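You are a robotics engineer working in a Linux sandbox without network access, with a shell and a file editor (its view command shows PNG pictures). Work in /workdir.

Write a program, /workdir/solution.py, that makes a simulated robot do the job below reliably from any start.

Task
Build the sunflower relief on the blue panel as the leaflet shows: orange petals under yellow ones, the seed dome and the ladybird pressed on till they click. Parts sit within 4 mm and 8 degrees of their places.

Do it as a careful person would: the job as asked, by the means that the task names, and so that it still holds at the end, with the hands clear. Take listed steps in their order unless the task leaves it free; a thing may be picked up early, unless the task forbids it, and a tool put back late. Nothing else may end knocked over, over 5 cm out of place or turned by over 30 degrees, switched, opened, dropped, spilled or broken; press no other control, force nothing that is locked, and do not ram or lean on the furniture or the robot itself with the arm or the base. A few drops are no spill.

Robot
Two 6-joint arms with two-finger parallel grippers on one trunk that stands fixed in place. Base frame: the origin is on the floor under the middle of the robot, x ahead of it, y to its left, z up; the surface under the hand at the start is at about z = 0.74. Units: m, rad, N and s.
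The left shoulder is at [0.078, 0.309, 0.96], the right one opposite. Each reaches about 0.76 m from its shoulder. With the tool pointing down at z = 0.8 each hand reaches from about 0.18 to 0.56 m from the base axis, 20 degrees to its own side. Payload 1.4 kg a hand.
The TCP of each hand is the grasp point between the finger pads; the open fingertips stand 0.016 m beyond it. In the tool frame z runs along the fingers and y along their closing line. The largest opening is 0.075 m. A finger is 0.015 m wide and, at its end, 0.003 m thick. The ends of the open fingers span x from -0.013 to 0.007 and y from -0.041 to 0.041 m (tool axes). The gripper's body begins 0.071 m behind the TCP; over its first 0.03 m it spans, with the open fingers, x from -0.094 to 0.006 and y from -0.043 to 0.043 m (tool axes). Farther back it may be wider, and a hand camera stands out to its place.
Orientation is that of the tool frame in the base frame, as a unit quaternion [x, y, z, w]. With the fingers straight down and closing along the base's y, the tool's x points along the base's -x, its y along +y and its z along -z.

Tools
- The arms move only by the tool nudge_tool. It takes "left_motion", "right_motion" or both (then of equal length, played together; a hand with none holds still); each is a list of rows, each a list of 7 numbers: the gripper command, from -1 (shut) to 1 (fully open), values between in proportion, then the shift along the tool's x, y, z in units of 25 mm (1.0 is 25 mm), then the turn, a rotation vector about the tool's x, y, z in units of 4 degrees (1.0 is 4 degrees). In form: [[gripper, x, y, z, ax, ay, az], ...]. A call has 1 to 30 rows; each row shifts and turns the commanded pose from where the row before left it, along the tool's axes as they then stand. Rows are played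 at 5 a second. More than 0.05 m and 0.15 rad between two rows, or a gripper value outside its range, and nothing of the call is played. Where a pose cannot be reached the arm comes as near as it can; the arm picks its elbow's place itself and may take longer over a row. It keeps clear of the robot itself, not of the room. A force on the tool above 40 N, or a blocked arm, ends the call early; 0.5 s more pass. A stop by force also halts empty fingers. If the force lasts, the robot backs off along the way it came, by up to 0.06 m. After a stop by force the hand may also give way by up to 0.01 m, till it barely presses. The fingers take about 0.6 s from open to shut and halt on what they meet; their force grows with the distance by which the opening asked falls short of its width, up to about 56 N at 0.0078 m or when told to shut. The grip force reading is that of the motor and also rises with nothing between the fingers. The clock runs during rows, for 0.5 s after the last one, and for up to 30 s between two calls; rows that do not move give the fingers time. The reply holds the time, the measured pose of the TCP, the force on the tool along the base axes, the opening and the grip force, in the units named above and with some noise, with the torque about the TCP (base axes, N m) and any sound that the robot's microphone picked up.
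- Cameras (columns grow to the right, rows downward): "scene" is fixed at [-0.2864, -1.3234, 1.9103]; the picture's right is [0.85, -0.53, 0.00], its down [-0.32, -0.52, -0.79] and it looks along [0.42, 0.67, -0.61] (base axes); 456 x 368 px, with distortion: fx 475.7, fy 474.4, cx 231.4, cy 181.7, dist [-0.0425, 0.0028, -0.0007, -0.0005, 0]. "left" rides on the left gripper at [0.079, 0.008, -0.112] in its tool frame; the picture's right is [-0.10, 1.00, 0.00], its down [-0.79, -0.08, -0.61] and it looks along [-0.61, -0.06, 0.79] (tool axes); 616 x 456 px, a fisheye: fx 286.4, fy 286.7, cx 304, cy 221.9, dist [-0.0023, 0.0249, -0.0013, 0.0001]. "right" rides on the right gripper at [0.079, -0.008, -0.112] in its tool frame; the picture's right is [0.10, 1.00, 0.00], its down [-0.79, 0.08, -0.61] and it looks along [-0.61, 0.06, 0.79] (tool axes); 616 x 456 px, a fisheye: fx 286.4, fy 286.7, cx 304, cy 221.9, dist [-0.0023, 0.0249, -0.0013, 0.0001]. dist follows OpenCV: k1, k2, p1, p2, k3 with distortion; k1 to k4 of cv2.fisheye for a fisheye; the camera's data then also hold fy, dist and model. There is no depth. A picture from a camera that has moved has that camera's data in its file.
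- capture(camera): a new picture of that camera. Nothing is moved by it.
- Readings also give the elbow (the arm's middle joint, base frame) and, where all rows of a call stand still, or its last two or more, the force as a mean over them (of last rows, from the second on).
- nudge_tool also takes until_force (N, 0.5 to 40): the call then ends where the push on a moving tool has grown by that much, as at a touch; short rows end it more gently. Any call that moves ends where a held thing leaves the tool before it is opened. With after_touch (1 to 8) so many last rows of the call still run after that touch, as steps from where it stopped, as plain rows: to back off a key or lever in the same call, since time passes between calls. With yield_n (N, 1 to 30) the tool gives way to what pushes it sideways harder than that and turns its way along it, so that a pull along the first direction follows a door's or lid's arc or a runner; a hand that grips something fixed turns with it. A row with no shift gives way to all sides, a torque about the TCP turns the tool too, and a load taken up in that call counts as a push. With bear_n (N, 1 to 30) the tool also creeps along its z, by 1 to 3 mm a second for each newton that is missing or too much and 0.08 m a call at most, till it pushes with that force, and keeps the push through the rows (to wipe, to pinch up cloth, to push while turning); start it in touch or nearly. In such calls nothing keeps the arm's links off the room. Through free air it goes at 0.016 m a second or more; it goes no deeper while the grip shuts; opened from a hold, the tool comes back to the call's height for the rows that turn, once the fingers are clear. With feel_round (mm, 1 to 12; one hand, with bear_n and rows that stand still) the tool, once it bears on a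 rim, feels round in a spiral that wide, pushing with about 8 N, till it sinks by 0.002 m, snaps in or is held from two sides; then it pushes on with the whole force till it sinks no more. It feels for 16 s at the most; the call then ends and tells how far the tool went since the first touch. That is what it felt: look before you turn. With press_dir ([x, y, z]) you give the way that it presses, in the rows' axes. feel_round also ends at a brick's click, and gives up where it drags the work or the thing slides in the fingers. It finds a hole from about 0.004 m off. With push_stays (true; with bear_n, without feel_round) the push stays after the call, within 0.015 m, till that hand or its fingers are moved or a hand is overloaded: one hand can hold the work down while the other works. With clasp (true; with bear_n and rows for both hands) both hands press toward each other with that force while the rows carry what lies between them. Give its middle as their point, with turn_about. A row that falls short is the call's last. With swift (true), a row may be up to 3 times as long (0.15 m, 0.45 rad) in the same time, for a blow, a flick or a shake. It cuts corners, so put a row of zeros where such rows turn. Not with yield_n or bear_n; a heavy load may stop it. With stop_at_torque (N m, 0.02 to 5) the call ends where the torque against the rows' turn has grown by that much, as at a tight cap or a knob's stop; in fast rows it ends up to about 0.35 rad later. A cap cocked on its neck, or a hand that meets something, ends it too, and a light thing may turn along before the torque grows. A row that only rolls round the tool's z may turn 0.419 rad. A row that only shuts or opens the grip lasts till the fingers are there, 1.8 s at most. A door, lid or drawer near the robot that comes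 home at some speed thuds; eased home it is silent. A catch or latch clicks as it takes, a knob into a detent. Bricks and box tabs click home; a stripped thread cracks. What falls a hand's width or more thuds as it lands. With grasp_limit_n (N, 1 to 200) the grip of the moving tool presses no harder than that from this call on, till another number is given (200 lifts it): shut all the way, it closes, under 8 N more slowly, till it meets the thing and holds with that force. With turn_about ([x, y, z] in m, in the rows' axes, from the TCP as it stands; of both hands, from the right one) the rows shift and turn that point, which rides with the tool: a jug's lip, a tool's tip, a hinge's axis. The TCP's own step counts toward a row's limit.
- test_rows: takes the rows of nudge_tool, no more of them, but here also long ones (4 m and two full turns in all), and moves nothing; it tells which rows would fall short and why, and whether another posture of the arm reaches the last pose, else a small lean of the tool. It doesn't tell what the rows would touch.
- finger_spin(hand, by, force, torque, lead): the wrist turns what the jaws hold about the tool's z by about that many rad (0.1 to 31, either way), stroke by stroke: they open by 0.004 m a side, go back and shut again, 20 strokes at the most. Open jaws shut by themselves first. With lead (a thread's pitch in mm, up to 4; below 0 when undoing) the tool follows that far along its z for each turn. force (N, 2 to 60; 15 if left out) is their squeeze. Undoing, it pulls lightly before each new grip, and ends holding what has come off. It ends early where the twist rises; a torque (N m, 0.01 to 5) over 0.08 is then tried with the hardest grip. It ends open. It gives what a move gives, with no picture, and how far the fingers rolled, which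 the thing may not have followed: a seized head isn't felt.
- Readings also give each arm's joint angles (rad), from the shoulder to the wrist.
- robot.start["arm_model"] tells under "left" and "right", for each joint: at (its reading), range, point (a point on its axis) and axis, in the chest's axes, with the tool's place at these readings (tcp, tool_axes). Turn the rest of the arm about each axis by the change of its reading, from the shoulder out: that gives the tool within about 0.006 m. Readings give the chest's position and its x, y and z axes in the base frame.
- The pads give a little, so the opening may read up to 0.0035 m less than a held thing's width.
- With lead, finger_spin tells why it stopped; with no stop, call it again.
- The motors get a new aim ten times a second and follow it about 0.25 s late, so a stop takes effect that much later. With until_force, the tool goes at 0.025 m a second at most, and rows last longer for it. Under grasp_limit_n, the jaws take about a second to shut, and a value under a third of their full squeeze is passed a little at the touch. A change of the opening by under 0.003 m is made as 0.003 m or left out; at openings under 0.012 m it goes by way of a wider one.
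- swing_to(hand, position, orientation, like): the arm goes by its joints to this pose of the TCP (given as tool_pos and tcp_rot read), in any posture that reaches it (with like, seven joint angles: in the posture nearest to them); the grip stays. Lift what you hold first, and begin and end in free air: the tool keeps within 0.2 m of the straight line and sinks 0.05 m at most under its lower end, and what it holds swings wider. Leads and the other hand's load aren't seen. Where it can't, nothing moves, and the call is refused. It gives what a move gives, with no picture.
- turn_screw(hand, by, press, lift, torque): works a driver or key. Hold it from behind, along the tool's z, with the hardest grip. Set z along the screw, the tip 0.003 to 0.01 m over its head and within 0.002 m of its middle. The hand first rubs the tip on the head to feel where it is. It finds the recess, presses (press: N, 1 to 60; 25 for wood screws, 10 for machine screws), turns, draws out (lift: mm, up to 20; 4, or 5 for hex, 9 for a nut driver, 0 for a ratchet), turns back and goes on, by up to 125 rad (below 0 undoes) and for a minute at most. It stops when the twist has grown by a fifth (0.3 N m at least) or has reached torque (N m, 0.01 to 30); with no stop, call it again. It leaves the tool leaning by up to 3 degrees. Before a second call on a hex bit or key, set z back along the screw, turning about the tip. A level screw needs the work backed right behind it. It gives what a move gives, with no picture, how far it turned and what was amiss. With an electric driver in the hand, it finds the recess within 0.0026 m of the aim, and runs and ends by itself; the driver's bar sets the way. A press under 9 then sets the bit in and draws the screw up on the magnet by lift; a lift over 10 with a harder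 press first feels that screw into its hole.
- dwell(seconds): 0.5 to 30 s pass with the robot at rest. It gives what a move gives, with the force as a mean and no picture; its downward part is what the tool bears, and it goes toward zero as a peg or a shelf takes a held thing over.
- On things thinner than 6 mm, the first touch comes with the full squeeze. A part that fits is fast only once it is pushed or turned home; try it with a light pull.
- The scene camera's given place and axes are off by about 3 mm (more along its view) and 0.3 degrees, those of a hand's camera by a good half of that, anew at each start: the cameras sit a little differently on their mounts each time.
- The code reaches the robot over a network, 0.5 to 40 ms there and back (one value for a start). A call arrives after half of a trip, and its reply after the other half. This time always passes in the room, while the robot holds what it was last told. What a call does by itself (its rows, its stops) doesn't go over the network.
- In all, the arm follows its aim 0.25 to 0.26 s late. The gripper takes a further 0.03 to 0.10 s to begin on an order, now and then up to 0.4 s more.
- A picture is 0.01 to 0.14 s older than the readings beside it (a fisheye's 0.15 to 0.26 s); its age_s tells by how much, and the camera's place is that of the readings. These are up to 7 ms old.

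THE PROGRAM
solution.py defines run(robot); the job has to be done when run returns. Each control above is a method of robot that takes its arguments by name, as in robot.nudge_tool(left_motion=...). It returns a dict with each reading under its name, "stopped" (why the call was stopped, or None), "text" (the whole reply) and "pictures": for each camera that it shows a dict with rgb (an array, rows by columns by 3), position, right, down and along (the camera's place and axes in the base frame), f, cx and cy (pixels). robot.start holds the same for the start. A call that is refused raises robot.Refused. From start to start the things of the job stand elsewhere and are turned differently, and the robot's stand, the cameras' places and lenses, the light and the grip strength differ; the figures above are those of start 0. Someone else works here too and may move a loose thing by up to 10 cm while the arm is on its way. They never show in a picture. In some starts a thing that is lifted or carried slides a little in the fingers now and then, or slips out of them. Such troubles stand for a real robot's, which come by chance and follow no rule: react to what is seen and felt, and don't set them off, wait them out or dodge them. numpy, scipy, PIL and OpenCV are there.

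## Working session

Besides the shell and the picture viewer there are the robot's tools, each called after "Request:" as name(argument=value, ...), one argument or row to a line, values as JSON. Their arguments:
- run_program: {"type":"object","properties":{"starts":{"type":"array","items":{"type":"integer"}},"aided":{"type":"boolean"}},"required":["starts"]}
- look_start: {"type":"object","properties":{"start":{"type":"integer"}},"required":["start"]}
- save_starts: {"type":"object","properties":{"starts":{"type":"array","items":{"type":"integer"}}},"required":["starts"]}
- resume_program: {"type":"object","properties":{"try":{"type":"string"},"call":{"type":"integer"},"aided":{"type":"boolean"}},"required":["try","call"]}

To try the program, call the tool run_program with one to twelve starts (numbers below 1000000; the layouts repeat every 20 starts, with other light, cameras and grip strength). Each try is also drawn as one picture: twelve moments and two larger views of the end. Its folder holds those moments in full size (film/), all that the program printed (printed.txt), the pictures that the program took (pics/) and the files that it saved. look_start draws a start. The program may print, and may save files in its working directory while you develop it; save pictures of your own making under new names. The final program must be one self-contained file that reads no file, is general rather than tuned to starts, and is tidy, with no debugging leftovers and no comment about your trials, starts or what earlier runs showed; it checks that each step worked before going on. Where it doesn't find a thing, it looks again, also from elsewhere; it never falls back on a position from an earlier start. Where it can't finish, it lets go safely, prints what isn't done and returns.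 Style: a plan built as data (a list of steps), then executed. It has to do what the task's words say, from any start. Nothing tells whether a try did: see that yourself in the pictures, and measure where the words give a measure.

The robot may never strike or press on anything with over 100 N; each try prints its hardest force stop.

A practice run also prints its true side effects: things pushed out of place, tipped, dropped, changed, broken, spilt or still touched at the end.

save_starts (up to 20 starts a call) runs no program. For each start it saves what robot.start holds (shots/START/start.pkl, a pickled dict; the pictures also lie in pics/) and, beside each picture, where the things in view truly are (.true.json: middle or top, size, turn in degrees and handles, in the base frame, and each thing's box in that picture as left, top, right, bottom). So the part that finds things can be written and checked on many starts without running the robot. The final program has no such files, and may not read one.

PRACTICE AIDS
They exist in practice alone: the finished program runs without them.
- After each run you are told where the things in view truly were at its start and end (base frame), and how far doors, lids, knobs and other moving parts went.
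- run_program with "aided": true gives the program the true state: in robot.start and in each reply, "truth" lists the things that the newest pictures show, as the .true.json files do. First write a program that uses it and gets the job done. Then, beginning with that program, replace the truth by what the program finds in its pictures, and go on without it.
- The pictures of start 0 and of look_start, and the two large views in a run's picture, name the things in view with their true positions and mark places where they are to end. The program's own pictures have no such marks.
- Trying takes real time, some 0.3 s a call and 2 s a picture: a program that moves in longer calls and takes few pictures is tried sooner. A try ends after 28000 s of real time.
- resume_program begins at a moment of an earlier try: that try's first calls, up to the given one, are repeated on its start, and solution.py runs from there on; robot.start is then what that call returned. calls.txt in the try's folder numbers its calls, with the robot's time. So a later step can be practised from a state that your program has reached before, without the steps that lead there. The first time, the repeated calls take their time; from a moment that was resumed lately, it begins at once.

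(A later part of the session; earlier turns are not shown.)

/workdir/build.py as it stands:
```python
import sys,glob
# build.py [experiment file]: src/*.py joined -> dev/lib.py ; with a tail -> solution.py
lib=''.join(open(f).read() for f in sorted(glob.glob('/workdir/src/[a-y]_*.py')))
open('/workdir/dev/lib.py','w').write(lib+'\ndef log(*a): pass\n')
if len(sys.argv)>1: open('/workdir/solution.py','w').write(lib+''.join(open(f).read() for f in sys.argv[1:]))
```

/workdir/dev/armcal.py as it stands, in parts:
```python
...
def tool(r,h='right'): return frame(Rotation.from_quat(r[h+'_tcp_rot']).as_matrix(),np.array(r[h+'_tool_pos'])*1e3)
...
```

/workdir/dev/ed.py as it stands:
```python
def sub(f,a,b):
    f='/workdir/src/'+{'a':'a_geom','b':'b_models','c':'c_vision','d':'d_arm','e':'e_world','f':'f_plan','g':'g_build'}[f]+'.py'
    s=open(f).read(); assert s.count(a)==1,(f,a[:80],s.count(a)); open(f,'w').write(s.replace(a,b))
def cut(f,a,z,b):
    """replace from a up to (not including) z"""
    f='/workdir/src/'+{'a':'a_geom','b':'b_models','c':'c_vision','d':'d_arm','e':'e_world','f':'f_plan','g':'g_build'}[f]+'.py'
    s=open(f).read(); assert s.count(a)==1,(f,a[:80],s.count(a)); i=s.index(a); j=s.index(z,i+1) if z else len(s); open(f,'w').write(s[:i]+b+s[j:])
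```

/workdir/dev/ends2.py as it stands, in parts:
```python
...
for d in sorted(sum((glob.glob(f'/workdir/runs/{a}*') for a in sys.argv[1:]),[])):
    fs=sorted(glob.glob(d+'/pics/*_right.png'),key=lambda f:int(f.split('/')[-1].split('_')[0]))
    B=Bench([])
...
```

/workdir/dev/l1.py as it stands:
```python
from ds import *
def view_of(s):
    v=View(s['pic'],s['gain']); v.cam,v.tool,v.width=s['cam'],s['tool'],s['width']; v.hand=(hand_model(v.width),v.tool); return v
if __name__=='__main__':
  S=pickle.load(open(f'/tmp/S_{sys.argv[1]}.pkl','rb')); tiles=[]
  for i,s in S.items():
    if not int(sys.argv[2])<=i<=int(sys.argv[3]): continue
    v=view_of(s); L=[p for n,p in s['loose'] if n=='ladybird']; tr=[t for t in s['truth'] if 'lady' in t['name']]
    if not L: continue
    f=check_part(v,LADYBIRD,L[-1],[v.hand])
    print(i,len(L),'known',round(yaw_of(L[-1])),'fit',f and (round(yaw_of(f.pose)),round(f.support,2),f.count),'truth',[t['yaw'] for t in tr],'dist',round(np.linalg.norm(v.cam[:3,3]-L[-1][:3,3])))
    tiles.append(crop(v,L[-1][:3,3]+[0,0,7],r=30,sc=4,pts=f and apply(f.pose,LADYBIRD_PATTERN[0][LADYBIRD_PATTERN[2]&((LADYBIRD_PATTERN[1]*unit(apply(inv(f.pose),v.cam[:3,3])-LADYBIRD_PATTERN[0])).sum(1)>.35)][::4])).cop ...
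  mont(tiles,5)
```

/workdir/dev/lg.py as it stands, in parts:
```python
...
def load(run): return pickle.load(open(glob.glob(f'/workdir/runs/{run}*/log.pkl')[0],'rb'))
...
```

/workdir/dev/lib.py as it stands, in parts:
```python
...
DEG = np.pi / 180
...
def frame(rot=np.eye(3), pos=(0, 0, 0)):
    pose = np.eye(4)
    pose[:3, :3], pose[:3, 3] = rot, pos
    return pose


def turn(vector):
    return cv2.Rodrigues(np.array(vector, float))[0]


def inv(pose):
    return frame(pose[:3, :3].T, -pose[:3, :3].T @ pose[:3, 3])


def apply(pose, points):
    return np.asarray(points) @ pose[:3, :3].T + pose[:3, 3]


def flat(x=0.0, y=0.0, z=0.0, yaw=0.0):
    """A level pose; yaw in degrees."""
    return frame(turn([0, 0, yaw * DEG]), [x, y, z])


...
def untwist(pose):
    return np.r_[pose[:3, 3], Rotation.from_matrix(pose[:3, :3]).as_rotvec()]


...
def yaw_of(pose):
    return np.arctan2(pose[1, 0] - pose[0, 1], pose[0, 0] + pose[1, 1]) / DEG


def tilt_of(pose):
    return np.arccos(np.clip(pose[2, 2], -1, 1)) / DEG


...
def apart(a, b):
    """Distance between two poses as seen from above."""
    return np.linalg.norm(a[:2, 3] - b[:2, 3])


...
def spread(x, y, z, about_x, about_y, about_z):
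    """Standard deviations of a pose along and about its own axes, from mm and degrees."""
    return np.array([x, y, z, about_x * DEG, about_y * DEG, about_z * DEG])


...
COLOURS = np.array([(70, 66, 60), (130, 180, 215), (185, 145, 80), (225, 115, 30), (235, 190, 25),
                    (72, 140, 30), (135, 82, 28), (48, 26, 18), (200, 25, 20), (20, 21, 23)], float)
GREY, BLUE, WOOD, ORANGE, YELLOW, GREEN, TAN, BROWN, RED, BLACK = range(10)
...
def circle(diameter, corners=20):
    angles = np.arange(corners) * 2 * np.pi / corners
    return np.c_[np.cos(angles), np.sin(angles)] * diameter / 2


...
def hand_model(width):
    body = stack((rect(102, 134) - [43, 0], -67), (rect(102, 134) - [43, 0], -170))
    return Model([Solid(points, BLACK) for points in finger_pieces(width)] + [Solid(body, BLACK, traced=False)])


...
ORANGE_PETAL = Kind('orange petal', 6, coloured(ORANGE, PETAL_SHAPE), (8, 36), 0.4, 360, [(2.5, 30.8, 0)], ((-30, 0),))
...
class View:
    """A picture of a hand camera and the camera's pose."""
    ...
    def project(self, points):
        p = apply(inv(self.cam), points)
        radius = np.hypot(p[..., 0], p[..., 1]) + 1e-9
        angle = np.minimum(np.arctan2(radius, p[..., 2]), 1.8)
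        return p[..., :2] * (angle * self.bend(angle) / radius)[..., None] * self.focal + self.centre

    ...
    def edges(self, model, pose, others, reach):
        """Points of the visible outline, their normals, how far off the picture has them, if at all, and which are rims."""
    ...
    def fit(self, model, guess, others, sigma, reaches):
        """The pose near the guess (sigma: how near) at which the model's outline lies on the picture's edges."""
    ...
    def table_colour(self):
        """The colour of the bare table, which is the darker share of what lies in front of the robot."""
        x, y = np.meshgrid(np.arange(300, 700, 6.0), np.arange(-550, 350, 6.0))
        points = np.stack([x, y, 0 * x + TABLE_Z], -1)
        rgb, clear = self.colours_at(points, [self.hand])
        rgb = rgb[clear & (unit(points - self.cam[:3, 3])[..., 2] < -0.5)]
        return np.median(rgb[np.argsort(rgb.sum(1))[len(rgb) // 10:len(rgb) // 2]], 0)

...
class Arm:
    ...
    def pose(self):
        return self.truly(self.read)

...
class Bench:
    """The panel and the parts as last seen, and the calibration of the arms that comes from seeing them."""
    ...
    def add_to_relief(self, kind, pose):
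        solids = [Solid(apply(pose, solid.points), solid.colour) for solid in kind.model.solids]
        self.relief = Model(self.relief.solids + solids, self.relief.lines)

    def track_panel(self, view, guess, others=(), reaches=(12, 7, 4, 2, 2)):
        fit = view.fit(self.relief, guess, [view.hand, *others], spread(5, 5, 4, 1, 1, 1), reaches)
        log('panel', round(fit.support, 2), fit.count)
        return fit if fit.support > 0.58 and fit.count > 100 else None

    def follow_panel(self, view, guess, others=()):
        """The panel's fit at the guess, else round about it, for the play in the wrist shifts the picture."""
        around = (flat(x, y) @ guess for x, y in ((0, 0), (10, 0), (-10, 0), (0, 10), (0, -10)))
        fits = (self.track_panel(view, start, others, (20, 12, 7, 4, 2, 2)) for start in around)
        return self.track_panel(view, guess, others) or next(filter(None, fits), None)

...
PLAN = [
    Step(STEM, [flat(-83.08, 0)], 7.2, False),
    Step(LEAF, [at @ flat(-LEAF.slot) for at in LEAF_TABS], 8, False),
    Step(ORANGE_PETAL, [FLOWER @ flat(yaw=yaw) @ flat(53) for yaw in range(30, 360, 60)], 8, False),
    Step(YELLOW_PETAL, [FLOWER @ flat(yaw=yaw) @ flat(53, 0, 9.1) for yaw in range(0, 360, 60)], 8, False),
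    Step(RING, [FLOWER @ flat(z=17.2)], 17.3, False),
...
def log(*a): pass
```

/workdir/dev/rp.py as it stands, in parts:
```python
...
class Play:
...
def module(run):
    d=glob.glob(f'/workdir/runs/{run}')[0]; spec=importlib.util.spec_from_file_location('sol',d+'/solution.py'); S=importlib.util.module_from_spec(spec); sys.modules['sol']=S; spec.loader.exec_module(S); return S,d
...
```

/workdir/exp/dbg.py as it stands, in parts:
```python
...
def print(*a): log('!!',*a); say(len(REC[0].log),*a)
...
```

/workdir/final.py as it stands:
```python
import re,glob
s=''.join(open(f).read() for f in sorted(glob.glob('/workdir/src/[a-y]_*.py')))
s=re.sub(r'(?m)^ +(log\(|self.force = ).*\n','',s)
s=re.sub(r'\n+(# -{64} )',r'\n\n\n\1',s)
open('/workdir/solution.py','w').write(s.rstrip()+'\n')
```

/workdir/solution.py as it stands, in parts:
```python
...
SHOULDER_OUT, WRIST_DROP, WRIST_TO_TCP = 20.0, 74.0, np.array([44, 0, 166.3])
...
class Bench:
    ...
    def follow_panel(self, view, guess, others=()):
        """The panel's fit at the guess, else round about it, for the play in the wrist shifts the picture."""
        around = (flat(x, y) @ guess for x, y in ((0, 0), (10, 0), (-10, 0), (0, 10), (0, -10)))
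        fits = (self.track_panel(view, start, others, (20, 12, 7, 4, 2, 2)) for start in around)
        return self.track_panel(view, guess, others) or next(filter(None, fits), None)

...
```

View /workdir/v/a.png

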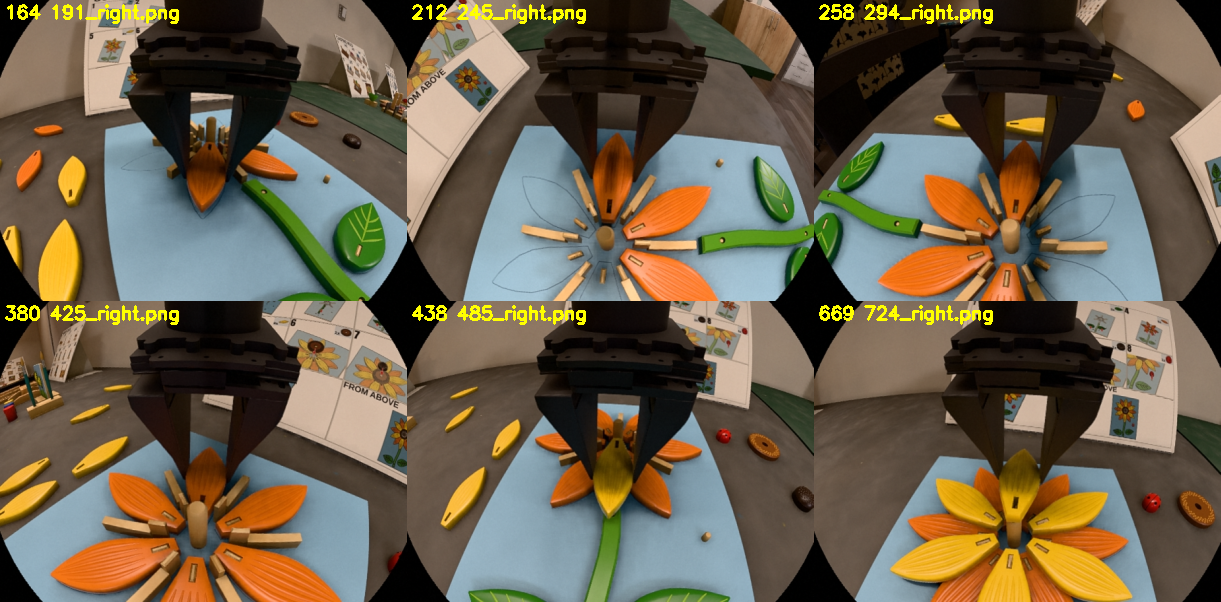

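```bash
cd /workdir/dev && export OMP_NUM_THREADS=1 OPENBLAS_NUM_THREADS=1 && cat m2.py | head -20; cat > q1.py <<'E'
from ds import *
import glob,json
d='/workdir/runs/028_start14104'
def pic(f,g=1.0):
    j=json.load(open(f[:-3]+'json')); j['rgb']=cv2.imread(f)[...,::-1]; return View(j,g)
LENS=frame(Rotation.from_matrix(np.array([[.1,1,0],[-.79,.08,-.61],[-.61,.06,.79]]).T).as_matrix(),[79,-8,-112])
fs=[f for f in sorted(glob.glob(d+'/pics/*_right.png'),key=lambda f:int(f.split('/')[-1].split('_')[0])) if '/000_' not in f]
cols=[]
for f in fs[:8]:
    v=pic(f); v.hand=(hand_model(75),v.cam@inv(LENS)); cols.append(v.table_colour())
gain=(COLOURS[GREY]/np.median(cols,0)).astype(np.float32); print(gain)
B=Bench([])
for s in PLAN[:2]:
    for seat in s.seats: B.add_to_relief(s.kind,seat)
for seat in PLAN[2].seats[1:]: B.add_to_relief(ORANGE_PETAL,seat)
k=fs.index(d+'/pics/425_right.png'); P=None
for f in fs[k-6:k+1]:
    v=pic(f,gain); v.hand=(hand_model(30),v.cam@inv(LENS))
    G=flat(503,-275,752,0)
    fits=[v.fit(B.relief,flat(x,y,z)@G,[v.hand],spread(15,15,10,4,4,4),(30,20,12,7,4,2,2)) for x in(-15,0,15) for y in(-15,0,15) for z in (0,)]
    b=max(fits,key=lambda f:f.count); b=v.fit(B.relief,b.pose,[v.hand],spread(5,5,4,1,1,1),(7,4,2,2))
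    print(f[-13:],round(b.support,2),b.count,b.pose[:3,3],round(tilt_of(b.pose),1),round(yaw_of(b.pose),1),v.cam[:3,3])
pts,normal,off,found,rim=v.edges(B.relief,b.pose,[v.hand],2)
im=cv2.resize(np.clip(v.rgb[...,::-1],0,255).astype(np.uint8),None,fx=2,fy=2,interpolation=cv2.INTER_CUBIC)
for q,o,fo in zip(v.project(apply(b.pose,pts))*2+.5,off,found): cv2.circle(im,(int(q[0]),int(q[1])),1,(0,255,0) if fo and abs(o)<1 else (0,0,255) if fo else (255,0,255),-1)
cv2.imwrite('/workdir/v/a.png',im[:620][::-1,::-1])
E
python q1.py
```

```text
from l1 import *
def show(v,kind,pose,others,r=60,sc=5,reach=2):
    pts,normal,off,found,_=v.edges(kind.model,pose,others,reach); uv=v.project(apply(pose,pts)); u=v.project(pose[:3,3])
    im=crop(v,pose[:3,3],r=r,sc=sc,gam=.55)[::-1,::-1].copy()
    for q,n,o,f in zip(uv,normal,off,found):
        cv2.circle(im,tuple(map(int,((q-u+r)*sc).round())),1,(255,0,255) if f else (0,0,255),-1)
        if f: cv2.circle(im,tuple(map(int,((q+n*o-u+r)*sc).round())),1,(0,255,0),-1)
    return im[::-1,::-1]
if __name__=='__main__':
  S=pickle.load(open('/tmp/S_020_start4.pkl','rb')); tiles=[]
  for i,kind,xy in ((468,YELLOW_PETAL,(364,147)),(474,YELLOW_PETAL,(369,147)),(520,YELLOW_PETAL,(626,42)),(529,YELLOW_PETAL,(626,42))):
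    s=S[i]; v=view_of(s); L=[p for n,p in s['loose'] if n==kind.name]; p=min(L,key=lambda p:np.hypot(*(p[:2,3]-xy)))
    f=v.fit(kind.model,p,[v.hand],spread(6, 6, 3, 0.7, 0.7, 15),(7,4,2,2)); tiles.append(show(v,kind,f.pose,[v.hand]))
    print(s['gain'])
  mont(tiles,2)
[0.84 0.95 1.06]
412_right.png 0.88 725 [ 511.05 -282.97  754.36] 2.7 4.2 [ 517.2 -323.3  900.2]
414_right.png 0.85 735 [ 510.7  -284.13  754.41] 2.7 4.1 [ 527.2 -317.4  878.2]
417_right.png 0.83 868 [ 522.61 -282.15  763.3 ] 0.9 4.1 [ 527.1 -317.2  877.3]
419_right.png 0.82 869 [ 510.82 -282.47  754.02] 2.7 4.1 [ 516.9 -318.2  862.4]
421_right.png 0.84 885 [ 512.73 -281.88  754.43] 2.7 4.2 [ 520.4 -316.6  864. ]
423_right.png 0.83 875 [ 516.27 -281.7   754.79] 2.7 4.2 [ 523.4 -316.3  863.6]
425_right.png 0.0 0 [ 488. -290.  752.] 0.0 0.0 [ 532.1 -316.3  879. ]
```

View /workdir/v/a.png

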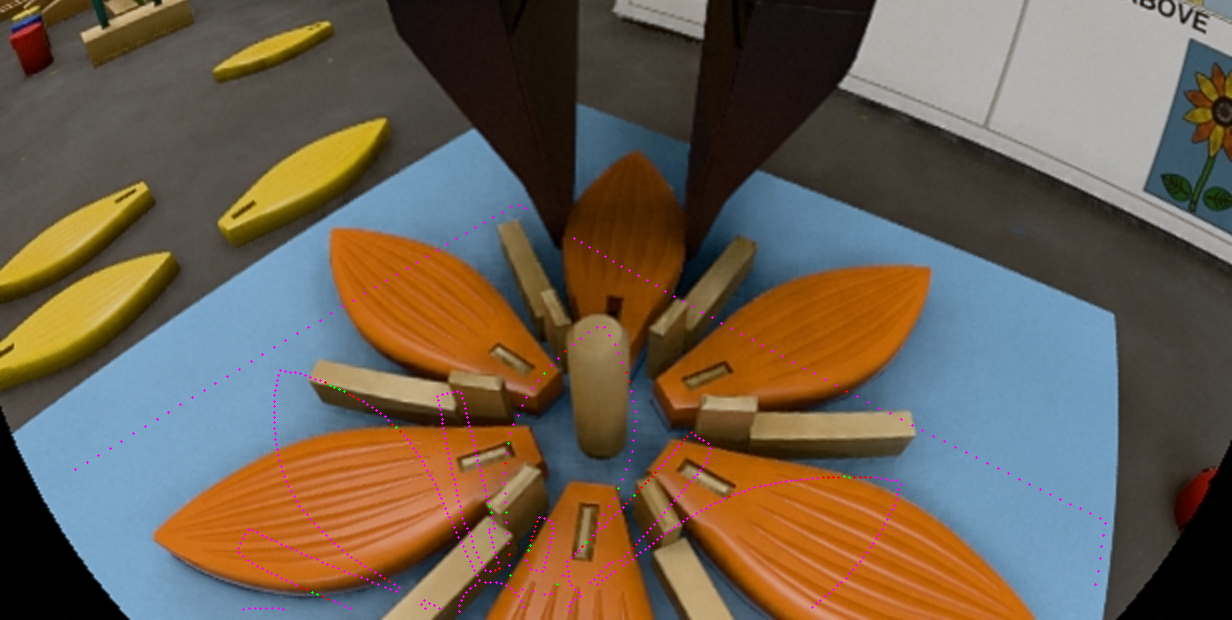

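```bash
cd /workdir/dev && export OMP_NUM_THREADS=1 OPENBLAS_NUM_THREADS=1 && cat >> q1.py <<'E'
print('---')
prev=flat(516.27,-281.7,754.79,4.2)
vp=pic(fs[k-1],gain); vp.hand=(hand_model(30),vp.cam@inv(LENS)); 
prev=max([vp.fit(B.relief,flat(x,y)@prev,[vp.hand],spread(15,15,10,4,4,4),(30,20,12,7,4,2,2)) for x in(-15,0,15) for y in(-15,0,15)],key=lambda f:f.count).pose
print(prev[:3,3],bool(B.follow_panel(v,prev)))
for x in (-20,-10,0,10,20,30):
    print(x,[ (lambda f:(round(f.support,2),f.count))(v.fit(B.relief,flat(x,y)@prev,[v.hand],spread(5,5,4,1,1,1),(20,12,7,4,2,2))) for y in (-10,0,10)])
b=max([v.fit(B.relief,flat(x,y,z)@prev,[v.hand],spread(15,15,10,4,4,4),(30,20,12,7,4,2,2)) for x in(-15,0,15) for y in(-15,0,15) for z in (0,10)],key=lambda f:f.count)
print(b.support,b.count,b.pose[:3,3],tilt_of(b.pose)); D=inv(v.cam@inv(LENS))@prev@inv(b.pose)@v.cam@inv(LENS); print('tool truly off by',D[:3,3],untwist(D)[3:]/DEG)
for f in fs[k-6:k+1]: print(json.load(open(f[:-3]+'json')))
E
python q1.py | sed -n '/---/,$p' | cut -c1-260; sed -n 366,384p ../runs/028_start14104/calls.txt | tr '\n' '|'
```

```text
---
[ 516.27 -281.7   754.79] False
-20 [(0.0, 0), (0.0, 0), (0.0, 0)]
-10 [(0.0, 0), (0.0, 0), (0.0, 0)]
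0 [(0.0, 0), (0.0, 0), (0.0, 0)]
10 [(0.0, 0), (0.0, 0), (0.0, 0)]
20 [(0.0, 0), (0.82, 897), (0.82, 898)]
30 [(0.0, 0), (0.0, 0), (0.82, 897)]
0.8169398907103825 897 [ 528.52 -281.62  774.13] 2.865841300260208
tool truly off by [17.36  6.22 24.26] [-2.44  4.94  0.72]
{'position': [0.5172, -0.3233, 0.9002], 'right': [-0.6272, 0.7789, -0.0082], 'down': [0.445, 0.367, 0.8169], 'along': [0.6392, 0.5087, -0.5767], 'f': 286.4, 'cx': 304.0, 'cy': 221.9, 'fy': 286.7, 'dist': [-0.0023, 0.0249, -0.0013, 0.0001], 'model': 'fisheye', 
{'position': [0.5272, -0.3174, 0.8782], 'right': [-0.632, 0.7747, -0.0189], 'down': [0.4314, 0.3722, 0.8218], 'along': [0.6436, 0.5112, -0.5694], 'f': 286.4, 'cx': 304.0, 'cy': 221.9, 'fy': 286.7, 'dist': [-0.0023, 0.0249, -0.0013, 0.0001], 'model': 'fisheye',
{'position': [0.5271, -0.3172, 0.8773], 'right': [-0.6328, 0.7741, -0.0209], 'down': [0.432, 0.3754, 0.82], 'along': [0.6427, 0.5098, -0.5719], 'f': 286.4, 'cx': 304.0, 'cy': 221.9, 'fy': 286.7, 'dist': [-0.0023, 0.0249, -0.0013, 0.0001], 'model': 'fisheye', '
{'position': [0.5169, -0.3182, 0.8624], 'right': [-0.6351, 0.7723, -0.0135], 'down': [0.4491, 0.3835, 0.807], 'along': [0.6284, 0.5065, -0.5904], 'f': 286.4, 'cx': 304.0, 'cy': 221.9, 'fy': 286.7, 'dist': [-0.0023, 0.0249, -0.0013, 0.0001], 'model': 'fisheye',
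{'position': [0.5204, -0.3166, 0.864], 'right': [-0.6359, 0.7717, -0.0051], 'down': [0.4564, 0.3814, 0.8039], 'along': [0.6223, 0.5089, -0.5947], 'f': 286.4, 'cx': 304.0, 'cy': 221.9, 'fy': 286.7, 'dist': [-0.0023, 0.0249, -0.0013, 0.0001], 'model': 'fisheye',
{'position': [0.5234, -0.3163, 0.8636], 'right': [-0.6361, 0.7716, -0.0086], 'down': [0.4502, 0.3801, 0.808], 'along': [0.6267, 0.5102, -0.5891], 'f': 286.4, 'cx': 304.0, 'cy': 221.9, 'fy': 286.7, 'dist': [-0.0023, 0.0249, -0.0013, 0.0001], 'model': 'fisheye',
{'position': [0.5321, -0.3163, 0.879], 'right': [-0.634, 0.7723, -0.0403], 'down': [0.4023, 0.374, 0.8356], 'along': [0.6605, 0.5136, -0.5477], 'f': 286.4, 'cx': 304.0, 'cy': 221.9, 'fy': 286.7, 'dist': [-0.0023, 0.0249, -0.0013, 0.0001], 'model': 'fisheye', '
366 670.2 s capture|367 676.7 s nudge_tool|368 676.7 s capture|369 679.2 s nudge_tool|370 679.2 s capture|371 681.1 s nudge_tool|372 681.1 s capture|373 683.6 s nudge_tool|374 683.7 s capture|375 686.2 s nudge_tool|376 686.2 s capture|377 688.1 s nudge_tool|378 688.1 s capture|379 690.3 s nudge_tool|380 690.3 s capture|381 693.5 s nudge_tool|382 694.2 s swing_to|383 698.6 s nudge_tool|384 698.6 s capture|
```

```bash
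cd /workdir/dev && export OMP_NUM_THREADS=1 OPENBLAS_NUM_THREADS=1 && cat > s10.py <<'E'
import rp,sys,pickle,numpy as np
for run in sys.argv[1:]:
    S,d=rp.module(run); start,log=pickle.load(open(d+'/log.pkl','rb')); R=rp.Play(start,log,len(log)-7)
    S.log=S.print=lambda *a:None
    old=S.Bench.follow_panel; res=[]
    def new(self,view,guess,others=()):
        r=old(self,view,guess,others)
        if not self.track_panel(view,guess,others):
            wrist=view.tool@S.frame(pos=-S.WRIST_TO_TCP); hit=None
            for x,y in ((0,0),(0,3),(0,-3),(3,0),(-3,0),(0,6),(0,-6)):
                f=self.track_panel(view,wrist@S.frame(S.turn([x*S.DEG,y*S.DEG,0]))@S.inv(wrist)@guess,others,(20,12,7,4,2,2))
                if f: hit=(x,y); break
            res.append((R.i,bool(r),hit,r and f and round(S.apart(r.pose,f.pose),1)))
        return r
    S.Bench.follow_panel=new
    try: S.job(R)
    except rp.Done: pass
    except AssertionError as e: print('diverged',e)
    print(run,len(res),[r for r in res if r[1] or r[2]],flush=True)
E
(python s10.py 025_start1118 025_start1219 025_start1300 > /tmp/a.txt 2>&1 & python s10.py 025_start1412 025_start1513 025_start1610 > /tmp/b.txt 2>&1; wait); cat /tmp/a.txt /tmp/b.txt | sed 's/np.float64//g'
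```

```text
Still running in the background as job /tmp/bash_jobs.1000/779b938208fa (pid 9838).
```

```bash
cat /tmp/bash_jobs.1000/779b938208fa/rc 2>/dev/null; ps aux | grep s10 | grep -v grep | cut -c1-150; cat /tmp/a.txt /tmp/b.txt | sed 's/np.float64//g'; md5sum /workdir/solution.py
```

```text
0
025_start1118 17 []
025_start1219 22 []
025_start1300 31 [(187, False, (0, -3), None)]
025_start1412 15 [(34, True, (0, 0), (0.0))]
025_start1513 21 []
025_start1610 24 [(34, True, (0, 0), (0.0))]
341069e3f12d299256df0296e8e47466  /workdir/solution.py
```

```bash
cd /workdir/dev && export OMP_NUM_THREADS=1 OPENBLAS_NUM_THREADS=1 && cp ../solution.py ../exp/final_028.txt && python - <<'E'
from ed import *
sub('e',"""        around = (flat(x, y) @ guess for x, y in ((0, 0), (10, 0), (-10, 0), (0, 10), (0, -10)))
""","""        wrist = view.tool @ frame(pos=-WRIST_TO_TCP)
        nods = np.radians([(0, 0, 0), (0, 3, 0), (0, -3, 0), (3, 0, 0), (-3, 0, 0), (0, 6, 0), (0, -6, 0)])
        around = (wrist @ frame(turn(nod)) @ inv(wrist) @ guess for nod in nods)
""")
E
cd .. && python build.py && cd dev && sed -i "s/^print(prev\[:3,3\],bool/v.tool=v.hand[1]; print(prev[:3,3],bool/" q1.py && python q1.py | sed -n '/---/,$p' | head -2; cd .. && python final.py && python -c "import solution" && md5sum solution.py && diff solution.py exp/final_028.txt
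```

```text
---
[ 516.27 -281.7   754.79] True
69b91c6cec4f9723e648b6068a9d5ddb  solution.py
904,906c904
<         wrist = view.tool @ frame(pos=-WRIST_TO_TCP)
<         nods = np.radians([(0, 0, 0), (0, 3, 0), (0, -3, 0), (3, 0, 0), (-3, 0, 0), (0, 6, 0), (0, -6, 0)])
<         around = (wrist @ frame(turn(nod)) @ inv(wrist) @ guess for nod in nods)
---
>         around = (flat(x, y) @ guess for x, y in ((0, 0), (10, 0), (-10, 0), (0, 10), (0, -10)))
```

Request:
run_program(
  starts=[20110,21111,22112,23113,24114,25115,26116,27117,28118,29119],
  aided=false,
)

```text
start 20110: the program ran to its end; ended at 1151 s after 713 calls; force stops 0; side effects: none; picture: runs/029_start20110/film.png
truly, at the start (base frame, m): blue relief panel middle [0.356, -0.229, 0.763], turned -87.0 degrees; orange petal middle [0.214, 0.153, 0.744], turned 17.0 degrees; orange petal middle [0.323, -0.049, 0.744], turned -164.0 degrees; orange petal middle [0.325, 0.237, 0.744], turned -96.0 degrees; orange petal middle [0.249, 0.079, 0.745], turned -12.0 degrees; orange petal middle [0.627, 0.074, 0.744], turned -67.0 degrees; orange petal middle [0.498, 0.112, 0.744], turned -171.0 degrees; yellow petal middle [0.223, -0.014, 0.744], turned 51.0 degrees; yellow petal middle [0.366, 0.014, 0.744], turned 177.0 degrees; yellow petal middle [0.425, -0.072, 0.744], turned 170.0 degrees; yellow petal middle [0.375, 0.09, 0.744], turned -127.0 degrees; yellow petal middle [0.528, 0.2, 0.744], turned -35.0 degrees; yellow petal middle [0.477, 0.025, 0.744], turned -18.0 degrees; green leaf middle [0.245, -0.422, 0.744], turned -54.0 degrees; green leaf middle [0.215, -0.546, 0.744], turned 175.0 degrees; flower stem middle [0.292, -0.574, 0.744], turned 168.0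 degrees
truly, at the end (base frame, m): blue relief panel middle [0.357, -0.229, 0.763], turned -87.0 degrees; orange petal middle [0.409, -0.279, 0.756], turned -88.0 degrees; orange petal middle [0.361, -0.254, 0.756], turned -150.0 degrees; orange petal middle [0.453, -0.251, 0.756], turned -28.0 degrees; orange petal middle [0.359, -0.202, 0.756], turned 153.0 degrees; orange petal middle [0.451, -0.197, 0.756], turned 34.0 degrees; orange petal middle [0.402, -0.173, 0.756], turned 96.0 degrees; yellow petal middle [0.435, -0.271, 0.766], turned -57.0 degrees; yellow petal middle [0.381, -0.273, 0.766], turned -119.0 degrees; yellow petal middle [0.353, -0.229, 0.766], turned -177.0 degrees; yellow petal middle [0.377, -0.182, 0.766], turned 124.0 degrees; yellow petal middle [0.43, -0.179, 0.766], turned 63.0 degrees; yellow petal middle [0.459, -0.224, 0.766], turned 3.0 degrees; green leaf middle [0.234, -0.186, 0.756], turned 83.0 degrees; green leaf middle [0.253, -0.284, 0.756], turned -74.0 degrees; flower stem middle [0.273, -0.233, 0.756], turned -87.0 degrees
the orange petal is not where it was seen; looking again
The sunflower is built.

start 21111: the program ran to its end; ended at 1190 s after 722 calls; force stops 0; side effects: none; picture: runs/029_start21111/film.png
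truly, at the start (base frame, m): blue relief panel middle [0.455, -0.125, 0.763], turned -90.0 degrees; orange petal middle [0.316, 0.04, 0.745], turned -4.0 degrees; orange petal middle [0.442, 0.108, 0.745], turned 177.0 degrees; orange petal middle [0.449, 0.219, 0.744], turned -171.0 degrees; orange petal middle [0.332, 0.172, 0.745], turned 2.0 degrees; orange petal middle [0.596, 0.091, 0.745], turned 152.0 degrees; orange petal middle [0.589, 0.164, 0.745], turned 0.0 degrees; yellow petal middle [0.305, 0.106, 0.745], turned 174.0 degrees; yellow petal middle [0.412, 0.292, 0.745], turned 161.0 degrees; yellow petal middle [0.447, 0.045, 0.745], turned -24.0 degrees; yellow petal middle [0.447, 0.159, 0.745], turned 0.0 degrees; yellow petal middle [0.561, 0.027, 0.745], turned 2.0 degrees; yellow petal middle [0.666, 0.248, 0.744], turned 106.0 degrees; green leaf middle [0.419, -0.362, 0.744], turned 9.0 degrees; green leaf middle [0.48, -0.441, 0.744], turned -167.0 degrees; flower stem middle [0.44, -0.276, 0.744], turned -79.0 degrees
truly, at the end (base frame, m): blue relief panel middle [0.455, -0.125, 0.763], turned -90.0 degrees; orange petal middle [0.505, -0.178, 0.756], turned -90.0 degrees; orange petal middle [0.46, -0.152, 0.756], turned -148.0 degrees; orange petal middle [0.459, -0.098, 0.756], turned 150.0 degrees; orange petal middle [0.551, -0.152, 0.756], turned -31.0 degrees; orange petal middle [0.552, -0.099, 0.756], turned 29.0 degrees; orange petal middle [0.505, -0.072, 0.756], turned 90.0 degrees; yellow petal middle [0.452, -0.126, 0.766], turned -179.0 degrees; yellow petal middle [0.532, -0.17, 0.766], turned -59.0 degrees; yellow petal middle [0.479, -0.171, 0.766], turned -120.0 degrees; yellow petal middle [0.478, -0.08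, 0.766], turned 122.0 degrees; yellow petal middle [0.558, -0.125, 0.766], turned 0.0 degrees; yellow petal middle [0.531, -0.078, 0.766], turned 62.0 degrees; green leaf middle [0.335, -0.075, 0.756], turned 80.0 degrees; green leaf middle [0.35, -0.174, 0.756], turned -76.0 degrees; flower stem middle [0.372, -0.125, 0.756], turned -90.0 degrees
The sunflower is built.

start 22112: the program ran to its end; ended at 914 s after 597 calls; force stops 0; side effects: none; picture: runs/029_start22112/film.png
truly, at the start (base frame, m): blue relief panel middle [0.385, -0.224, 0.763], turned -89.0 degrees; orange petal middle [0.281, -0.06, 0.745], turned 4.0 degrees; orange petal middle [0.398, -0.011, 0.745], turned -172.0 degrees; orange petal middle [0.367, 0.158, 0.744], turned 75.0 degrees; orange petal middle [0.273, 0.091, 0.745], turned -15.0 degrees; orange petal middle [0.513, -0.006, 0.744], turned 162.0 degrees; orange petal middle [0.508, 0.055, 0.745], turned -3.0 degrees; yellow petal middle [0.264, 0.021, 0.745], turned 160.0 degrees; yellow petal middle [0.285, 0.175, 0.744], turned -110.0 degrees; yellow petal middle [0.386, -0.077, 0.745], turned -5.0 degrees; yellow petal middle [0.381, 0.064, 0.744], turned -153.0 degrees; yellow petal middle [0.532, -0.07, 0.745], turned -5.0 degrees; yellow petal middle [0.549, 0.151, 0.744], turned 60.0 degrees; green leaf middle [0.371, -0.547, 0.744], turned 139.0 degrees; green leaf middle [0.258, -0.493, 0.744], turned -86.0 degrees; flower stem middle [0.353, -0.366, 0.744], turned -94.0 degrees
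truly, at the end (base frame, m): blue relief panel middle [0.384, -0.224, 0.763], turned -89.0 degrees; orange petal middle [0.435, -0.276, 0.756], turned -90.0 degrees; orange petal middle [0.389, -0.251, 0.756], turned -148.0 degrees; orange petal middle [0.48, -0.196, 0.756], turned 31.0 degrees; orange petal middle [0.388, -0.197, 0.756], turned 150.0 degrees; orange petal middle [0.434, -0.17, 0.756], turned 91.0 degrees; orange petal middle [0.48, -0.25, 0.756], turned -31.0 degrees; yellow petal middle [0.382, -0.223, 0.766], turned 180.0 degrees; yellow petal middle [0.407, -0.178, 0.766], turned 121.0 degrees; yellow petal middle [0.46, -0.177, 0.766], turned 61.0 degrees; yellow petal middle [0.408, -0.269, 0.766], turned -119.0 degrees; yellow petal middle [0.487, -0.223, 0.766], turned 1.0 degrees; yellow petal middle [0.461, -0.269, 0.766], turned -61.0 degrees; green leaf middle [0.279, -0.274, 0.756], turned -76.0 degrees; green leaf middle [0.264, -0.175, 0.756], turned 81.0 degrees; flower stem middle [0.301, -0.224, 0.756], turned -89.0 degrees
The sunflower is built.

start 23113: the program ran to its end; ended at 1140 s after 727 calls; force stops 0; side effects: none; picture: runs/029_start23113/film.png
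truly, at the start (base frame, m): blue relief panel middle [0.355, -0.225, 0.763], turned -90.0 degrees; orange petal middle [0.462, 0.031, 0.744], turned 73.0 degrees; orange petal middle [0.379, -0.01, 0.745], turned 176.0 degrees; orange petal middle [0.347, 0.17, 0.744], turned 134.0 degrees; orange petal middle [0.27, 0.045, 0.744], turned -164.0 degrees; orange petal middle [0.579, 0.052, 0.744], turned 177.0 degrees; orange petal middle [0.213, 0.106, 0.744], turned 2.0 degrees; yellow petal middle [0.227, -0.044, 0.744], turned 9.0 degrees; yellow petal middle [0.22, 0.189, 0.744], turned -169.0 degrees; yellow petal middle [0.359, -0.063, 0.745], turned -6.0 degrees; yellow petal middle [0.564, 0.214, 0.744], turned -25.0 degrees; yellow petal middle [0.466, -0.065, 0.745], turned 1.0 degrees; yellow petal middle [0.483, 0.116, 0.745], turned 173.0 degrees; green leaf middle [0.212, -0.493, 0.744], turned 1.0 degrees; green leaf middle [0.415, -0.49, 0.744], turned 3.0 degrees; flower stem middle [0.284, -0.398, 0.744], turned 76.0 degrees
truly, at the end (base frame, m): blue relief panel middle [0.355, -0.225, 0.763], turned -90.0 degrees; orange petal middle [0.45, -0.252, 0.756], turned -30.0 degrees; orange petal middle [0.359, -0.251, 0.756], turned -150.0 degrees; orange petal middle [0.45, -0.198, 0.756], turned 31.0 degrees; orange petal middle [0.359, -0.198, 0.756], turned 150.0 degrees; orange petal middle [0.406, -0.278, 0.756], turned -87.0 degrees; orange petal middle [0.406, -0.172, 0.756], turned 87.0 degrees; yellow petal middle [0.379, -0.179, 0.766], turned 119.0 degrees; yellow petal middle [0.43, -0.271, 0.766], turned -63.0 degrees; yellow petal middle [0.431, -0.179, 0.766], turned 60.0 degrees; yellow petal middle [0.378, -0.27, 0.766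], turned -121.0 degrees; yellow petal middle [0.458, -0.225, 0.766], turned 0.0 degrees; yellow petal middle [0.352, -0.225, 0.766], turned 179.0 degrees; green leaf middle [0.249, -0.274, 0.756], turned -77.0 degrees; green leaf middle [0.235, -0.175, 0.756], turned 81.0 degrees; flower stem middle [0.271, -0.225, 0.756], turned 90.0 degrees
the right arm stopped: out of reach; looking again
The sunflower is built.

start 24114: the program ran to its end; ended at 929 s after 626 calls; force stops 0; side effects: none; picture: runs/029_start24114/film.png
truly, at the start (base frame, m): blue relief panel middle [0.399, -0.269, 0.763], turned -89.0 degrees; orange petal middle [0.318, -0.113, 0.744], turned 11.0 degrees; orange petal middle [0.387, -0.05, 0.745], turned -169.0 degrees; orange petal middle [0.399, 0.131, 0.744], turned -178.0 degrees; orange petal middle [0.282, 0.13, 0.744], turned 41.0 degrees; orange petal middle [0.397, 0.028, 0.744], turned 27.0 degrees; orange petal middle [0.495, -0.044, 0.745], turned 5.0 degrees; yellow petal middle [0.283, -0.057, 0.745], turned 178.0 degrees; yellow petal middle [0.263, 0.022, 0.744], turned 78.0 degrees; yellow petal middle [0.588, -0.094, 0.744], turned 87.0 degrees; yellow petal middle [0.671, 0.145, 0.744], turned 28.0 degrees; yellow petal middle [0.507, -0.108, 0.745], turned 6.0 degrees; yellow petal middle [0.491, 0.043, 0.744], turned -82.0 degrees; green leaf middle [0.4, -0.509, 0.744], turned -5.0 degrees; green leaf middle [0.272, -0.572, 0.744], turned -162.0 degrees; flower stem middle [0.308, -0.425, 0.744], turned -100.0 degrees
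truly, at the end (base frame, m): blue relief panel middle [0.399, -0.269, 0.763], turned -89.0 degrees; orange petal middle [0.495, -0.293, 0.756], turned -29.0 degrees; orange petal middle [0.403, -0.295, 0.756], turned -150.0 degrees; orange petal middle [0.402, -0.243, 0.756], turned 152.0 degrees; orange petal middle [0.447, -0.215, 0.756], turned 94.0 degrees; orange petal middle [0.494, -0.241, 0.756], turned 31.0 degrees; orange petal middle [0.449, -0.321, 0.756], turned -91.0 degrees; yellow petal middle [0.396, -0.269, 0.766], turned -179.0 degrees; yellow petal middle [0.502, -0.267, 0.766], turned 1.0 degrees; yellow petal middle [0.422, -0.223, 0.766], turned 121.0 degrees; yellow petal middle [0.423, -0.314, 0.766], turned -119.0 degrees; yellow petal middle [0.474, -0.221, 0.766], turned 62.0 degrees; yellow petal middle [0.476, -0.313, 0.766], turned -59.0 degrees; green leaf middle [0.278, -0.221, 0.756], turned 81.0 degrees; green leaf middle [0.294, -0.32, 0.756], turned -75.0 degrees; flower stem middle [0.316, -0.27, 0.756], turned -89.0 degrees
the leaf is not where it was seen; looking again
the ladybird is hard to get at; looking again
The sunflower is built.

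start 25115: the program ran to its end; ended at 1203 s after 745 calls; force stops 0; side effects: none; picture: runs/029_start25115/film.png
truly, at the start (base frame, m): blue relief panel middle [0.417, -0.076, 0.763], turned -88.0 degrees; orange petal middle [0.257, 0.075, 0.745], turned -2.0 degrees; orange petal middle [0.414, 0.157, 0.745], turned 179.0 degrees; orange petal middle [0.449, 0.295, 0.744], turned 98.0 degrees; orange petal middle [0.282, 0.227, 0.745], turned 9.0 degrees; orange petal middle [0.579, 0.153, 0.745], turned 169.0 degrees; orange petal middle [0.518, 0.214, 0.745], turned -4.0 degrees; yellow petal middle [0.318, 0.13, 0.745], turned -178.0 degrees; yellow petal middle [0.29, 0.313, 0.744], turned 129.0 degrees; yellow petal middle [0.401, 0.08, 0.745], turned -3.0 degrees; yellow petal middle [0.391, 0.209, 0.745], turned 2.0 degrees; yellow petal middle [0.525, 0.086, 0.745], turned -11.0 degrees; yellow petal middle [0.632, 0.251, 0.744], turned 15.0 degrees; green leaf middle [0.425, -0.24, 0.744], turned 177.0 degrees; green leaf middle [0.288, -0.331, 0.744], turned -71.0 degrees; flower stem middle [0.225, -0.304, 0.744], turned -177.0 degrees
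truly, at the end (base frame, m): blue relief panel middle [0.358, -0.072, 0.763], turned -90.0 degrees; orange petal middle [0.454, -0.044, 0.756], turned 30.0 degrees; orange petal middle [0.406, -0.019, 0.756], turned 92.0 degrees; orange petal middle [0.408, -0.125, 0.756], turned -90.0 degrees; orange petal middle [0.453, -0.098, 0.756], turned -31.0 degrees; orange petal middle [0.362, -0.045, 0.756], turned 151.0 degrees; orange petal middle [0.362, -0.098, 0.756], turned -150.0 degrees; yellow petal middle [0.381, -0.026, 0.766], turned 121.0 degrees; yellow petal middle [0.381, -0.117, 0.766], turned -121.0 degrees; yellow petal middle [0.46, -0.071, 0.766], turned 0.0 degrees; yellow petal middle [0.433, -0.025, 0.766], turned 63.0 degrees; yellow petal middle [0.434, -0.117, 0.766], turned -60.0 degrees; yellow petal middle [0.354, -0.072, 0.766], turned -180.0 degrees; green leaf middle [0.238, -0.023, 0.756], turned 80.0 degrees; green leaf middle [0.252, -0.121, 0.756], turned -75.0 degrees; flower stem middle [0.274, -0.072, 0.756], turned -90.0 degrees
The sunflower is built.

start 26116: the program ran to its end; ended at 1062 s after 682 calls; force stops 0; side effects: none; picture: runs/029_start26116/film.png
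truly, at the start (base frame, m): blue relief panel middle [0.334, -0.234, 0.763], turned -90.0 degrees; orange petal middle [0.271, -0.068, 0.745], turned 1.0 degrees; orange petal middle [0.412, 0.007, 0.745], turned -162.0 degrees; orange petal middle [0.314, 0.117, 0.745], turned 168.0 degrees; orange petal middle [0.227, 0.055, 0.745], turned 8.0 degrees; orange petal middle [0.505, -0.078, 0.744], turned -5.0 degrees; orange petal middle [0.408, 0.134, 0.744], turned 73.0 degrees; yellow petal middle [0.292, -0.016, 0.745], turned 179.0 degrees; yellow petal middle [0.322, 0.184, 0.744], turned 173.0 degrees; yellow petal middle [0.57, 0.035, 0.744], turned -52.0 degrees; yellow petal middle [0.213, 0.181, 0.744], turned -50.0 degrees; yellow petal middle [0.375, -0.088, 0.744], turned 3.0 degrees; yellow petal middle [0.673, 0.024, 0.744], turned -170.0 degrees; green leaf middle [0.192, -0.484, 0.744], turned -77.0 degrees; green leaf middle [0.286, -0.575, 0.744], turned -166.0 degrees; flower stem middle [0.407, -0.397, 0.744], turned -95.0 degrees
truly, at the end (base frame, m): blue relief panel middle [0.35, -0.219, 0.763], turned -87.0 degrees; orange petal middle [0.397, -0.163, 0.756], turned 93.0 degrees; orange petal middle [0.356, -0.246, 0.756], turned -144.0 degrees; orange petal middle [0.402, -0.269, 0.756], turned -88.0 degrees; orange petal middle [0.353, -0.192, 0.756], turned 154.0 degrees; orange petal middle [0.447, -0.24, 0.756], turned -27.0 degrees; orange petal middle [0.444, -0.187, 0.756], turned 34.0 degrees; yellow petal middle [0.347, -0.219, 0.766], turned -176.0 degrees; yellow petal middle [0.453, -0.213, 0.766], turned 3.0 degrees; yellow petal middle [0.424, -0.169, 0.766], turned 64.0 degrees; yellow petal middle [0.376,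 -0.263, 0.766], turned -117.0 degrees; yellow petal middle [0.428, -0.261, 0.766], turned -58.0 degrees; yellow petal middle [0.37, -0.173, 0.766], turned 126.0 degrees; green leaf middle [0.247, -0.273, 0.756], turned -74.0 degrees; green leaf middle [0.228, -0.175, 0.756], turned 83.0 degrees; flower stem middle [0.267, -0.223, 0.756], turned -87.0 degrees
The sunflower is built.

start 27117: the program ran to its end; ended at 1381 s after 806 calls; force stops 0; side effects: none; picture: runs/029_start27117/film.png
truly, at the start (base frame, m): blue relief panel middle [0.478, -0.168, 0.763], turned -90.0 degrees; orange petal middle [0.393, -0.01, 0.744], turned -3.0 degrees; orange petal middle [0.498, 0.028, 0.745], turned 179.0 degrees; orange petal middle [0.434, 0.238, 0.744], turned -3.0 degrees; orange petal middle [0.592, 0.109, 0.744], turned -173.0 degrees; orange petal middle [0.61, 0.047, 0.745], turned 175.0 degrees; orange petal middle [0.727, 0.125, 0.744], turned 73.0 degrees; yellow petal middle [0.383, 0.043, 0.745], turned 178.0 degrees; yellow petal middle [0.347, 0.16, 0.744], turned -92.0 degrees; yellow petal middle [0.497, -0.023, 0.745], turned -3.0 degrees; yellow petal middle [0.472, 0.133, 0.744], turned -122.0 degrees; yellow petal middle [0.635, -0.008, 0.745], turned 1.0 degrees; yellow petal middle [0.585, 0.193, 0.744], turned -150.0 degrees; green leaf middle [0.483, -0.464, 0.744], turned -16.0 degrees; green leaf middle [0.355, -0.48, 0.744], turned -177.0 degrees; flower stem middle [0.62, -0.371, 0.744], turned -6.0 degrees
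truly, at the end (base frame, m): blue relief panel middle [0.478, -0.168, 0.763], turned -90.0 degrees; orange petal middle [0.527, -0.221, 0.756], turned -92.0 degrees; orange petal middle [0.482, -0.195, 0.756], turned -150.0 degrees; orange petal middle [0.574, -0.194, 0.756], turned -29.0 degrees; orange petal middle [0.482, -0.142, 0.756], turned 150.0 degrees; orange petal middle [0.574, -0.141, 0.756], turned 31.0 degrees; orange petal middle [0.527, -0.116, 0.756], turned 92.0 degrees; yellow petal middle [0.475, -0.168, 0.766], turned 180.0 degrees; yellow petal middle [0.501, -0.214, 0.766], turned -122.0 degrees; yellow petal middle [0.554, -0.214, 0.766], turned -61.0 degrees; yellow petal middle [0.502, -0.122, 0.766], turned 119.0 degrees; yellow petal middle [0.581, -0.168, 0.766], turned 0.0 degrees; yellow petal middle [0.553, -0.122, 0.766], turned 63.0 degrees; green leaf middle [0.358, -0.118, 0.756], turned 80.0 degrees; green leaf middle [0.373, -0.218, 0.756], turned -76.0 degrees; flower stem middle [0.395, -0.168, 0.756], turned 90.0 degrees
the orange petal is hard to get at; looking again
the seed dome is not where it was seen; looking again
the seed dome is not where it was seen; looking again
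the seed dome is not where it was seen; looking again
The sunflower is built.

start 28118: the program ran to its end; ended at 1166 s after 731 calls; force stops 0; side effects: none; picture: runs/029_start28118/film.png
truly, at the start (base frame, m): blue relief panel middle [0.397, -0.18, 0.763], turned -89.0 degrees; orange petal middle [0.269, -0.033, 0.745], turned 2.0 degrees; orange petal middle [0.412, 0.042, 0.745], turned -175.0 degrees; orange petal middle [0.516, 0.138, 0.744], turned -134.0 degrees; orange petal middle [0.274, 0.116, 0.745], turned -19.0 degrees; orange petal middle [0.514, 0.031, 0.745], turned 174.0 degrees; orange petal middle [0.319, 0.24, 0.744], turned 3.0 degrees; yellow petal middle [0.272, 0.03, 0.744], turned -169.0 degrees; yellow petal middle [0.305, 0.183, 0.745], turned -171.0 degrees; yellow petal middle [0.414, -0.021, 0.744], turned 171.0 degrees; yellow petal middle [0.399, 0.148, 0.744], turned 113.0 degrees; yellow petal middle [0.513, -0.021, 0.745], turned 0.0 degrees; yellow petal middle [0.418, 0.238, 0.744], turned 4.0 degrees; green leaf middle [0.344, -0.423, 0.744], turned 3.0 degrees; green leaf middle [0.252, -0.468, 0.744], turned -176.0 degrees; flower stem middle [0.315, -0.348, 0.744], turned 91.0 degrees
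truly, at the end (base frame, m): blue relief panel middle [0.397, -0.18, 0.763], turned -89.0 degrees; orange petal middle [0.445, -0.126, 0.756], turned 92.0 degrees; orange petal middle [0.401, -0.207, 0.756], turned -149.0 degrees; orange petal middle [0.4, -0.154, 0.756], turned 151.0 degrees; orange petal middle [0.448, -0.232, 0.756], turned -89.0 degrees; orange petal middle [0.492, -0.152, 0.756], turned 31.0 degrees; orange petal middle [0.493, -0.205, 0.756], turned -29.0 degrees; yellow petal middle [0.394, -0.18, 0.766], turned -179.0 degrees; yellow petal middle [0.472, -0.133, 0.766], turned 61.0 degrees; yellow petal middle [0.421, -0.225, 0.766], turned -118.0 degrees; yellow petal middle [0.419, -0.134, 0.766], turned 122.0 degrees; yellow petal middle [0.499, -0.178, 0.766], turned 1.0 degrees; yellow petal middle [0.473, -0.225, 0.766], turned -60.0 degrees; green leaf middle [0.275, -0.133, 0.756], turned 82.0 degrees; green leaf middle [0.292, -0.231, 0.756], turned -75.0 degrees; flower stem middle [0.313, -0.182, 0.756], turned 91.0 degrees
the stem is not where it was seen; looking again
the panel has moved; looking again
The sunflower is built.

start 29119: the program ran to its end; ended at 1083 s after 702 calls; force stops 0; side effects: none; picture: runs/029_start29119/film.png
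truly, at the start (base frame, m): blue relief panel middle [0.356, -0.243, 0.763], turned -90.0 degrees; orange petal middle [0.231, -0.081, 0.745], turned 2.0 degrees; orange petal middle [0.345, -0.072, 0.745], turned 165.0 degrees; orange petal middle [0.338, 0.155, 0.744], turned 24.0 degrees; orange petal middle [0.231, 0.073, 0.745], turned -4.0 degrees; orange petal middle [0.517, -0.076, 0.744], turned -92.0 degrees; orange petal middle [0.501, 0.052, 0.745], turned -3.0 degrees; yellow petal middle [0.346, 0.006, 0.744], turned -172.0 degrees; yellow petal middle [0.215, 0.017, 0.745], turned -174.0 degrees; yellow petal middle [0.445, -0.053, 0.744], turned -114.0 degrees; yellow petal middle [0.362, 0.079, 0.745], turned -18.0 degrees; yellow petal middle [0.604, 0.154, 0.744], turned 112.0 degrees; yellow petal middle [0.463, 0.154, 0.745], turned 165.0 degrees; green leaf middle [0.303, -0.526, 0.744], turned 177.0 degrees; green leaf middle [0.212, -0.515, 0.744], turned -55.0 degrees; flower stem middle [0.27, -0.392, 0.744], turned 94.0 degrees
truly, at the end (base frame, m): blue relief panel middle [0.357, -0.243, 0.763], turned -90.0 degrees; orange petal middle [0.452, -0.217, 0.756], turned 30.0 degrees; orange petal middle [0.361, -0.269, 0.756], turned -151.0 degrees; orange petal middle [0.407, -0.296, 0.756], turned -89.0 degrees; orange petal middle [0.452, -0.27, 0.756], turned -30.0 degrees; orange petal middle [0.361, -0.216, 0.756], turned 150.0 degrees; orange petal middle [0.407, -0.19, 0.756], turned 90.0 degrees; yellow petal middle [0.354, -0.243, 0.766], turned 179.0 degrees; yellow petal middle [0.433, -0.289, 0.766], turned -60.0 degrees; yellow petal middle [0.38, -0.289, 0.766], turned -120.0 degrees; yellow petal middle [0.38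, -0.197, 0.766], turned 120.0 degrees; yellow petal middle [0.433, -0.197, 0.766], turned 60.0 degrees; yellow petal middle [0.46, -0.243, 0.766], turned 0.0 degrees; green leaf middle [0.25, -0.291, 0.756], turned -78.0 degrees; green leaf middle [0.237, -0.193, 0.756], turned 80.0 degrees; flower stem middle [0.274, -0.243, 0.756], turned 90.0 degrees
the orange petal does not go on; looking again
The sunflower is built.
```

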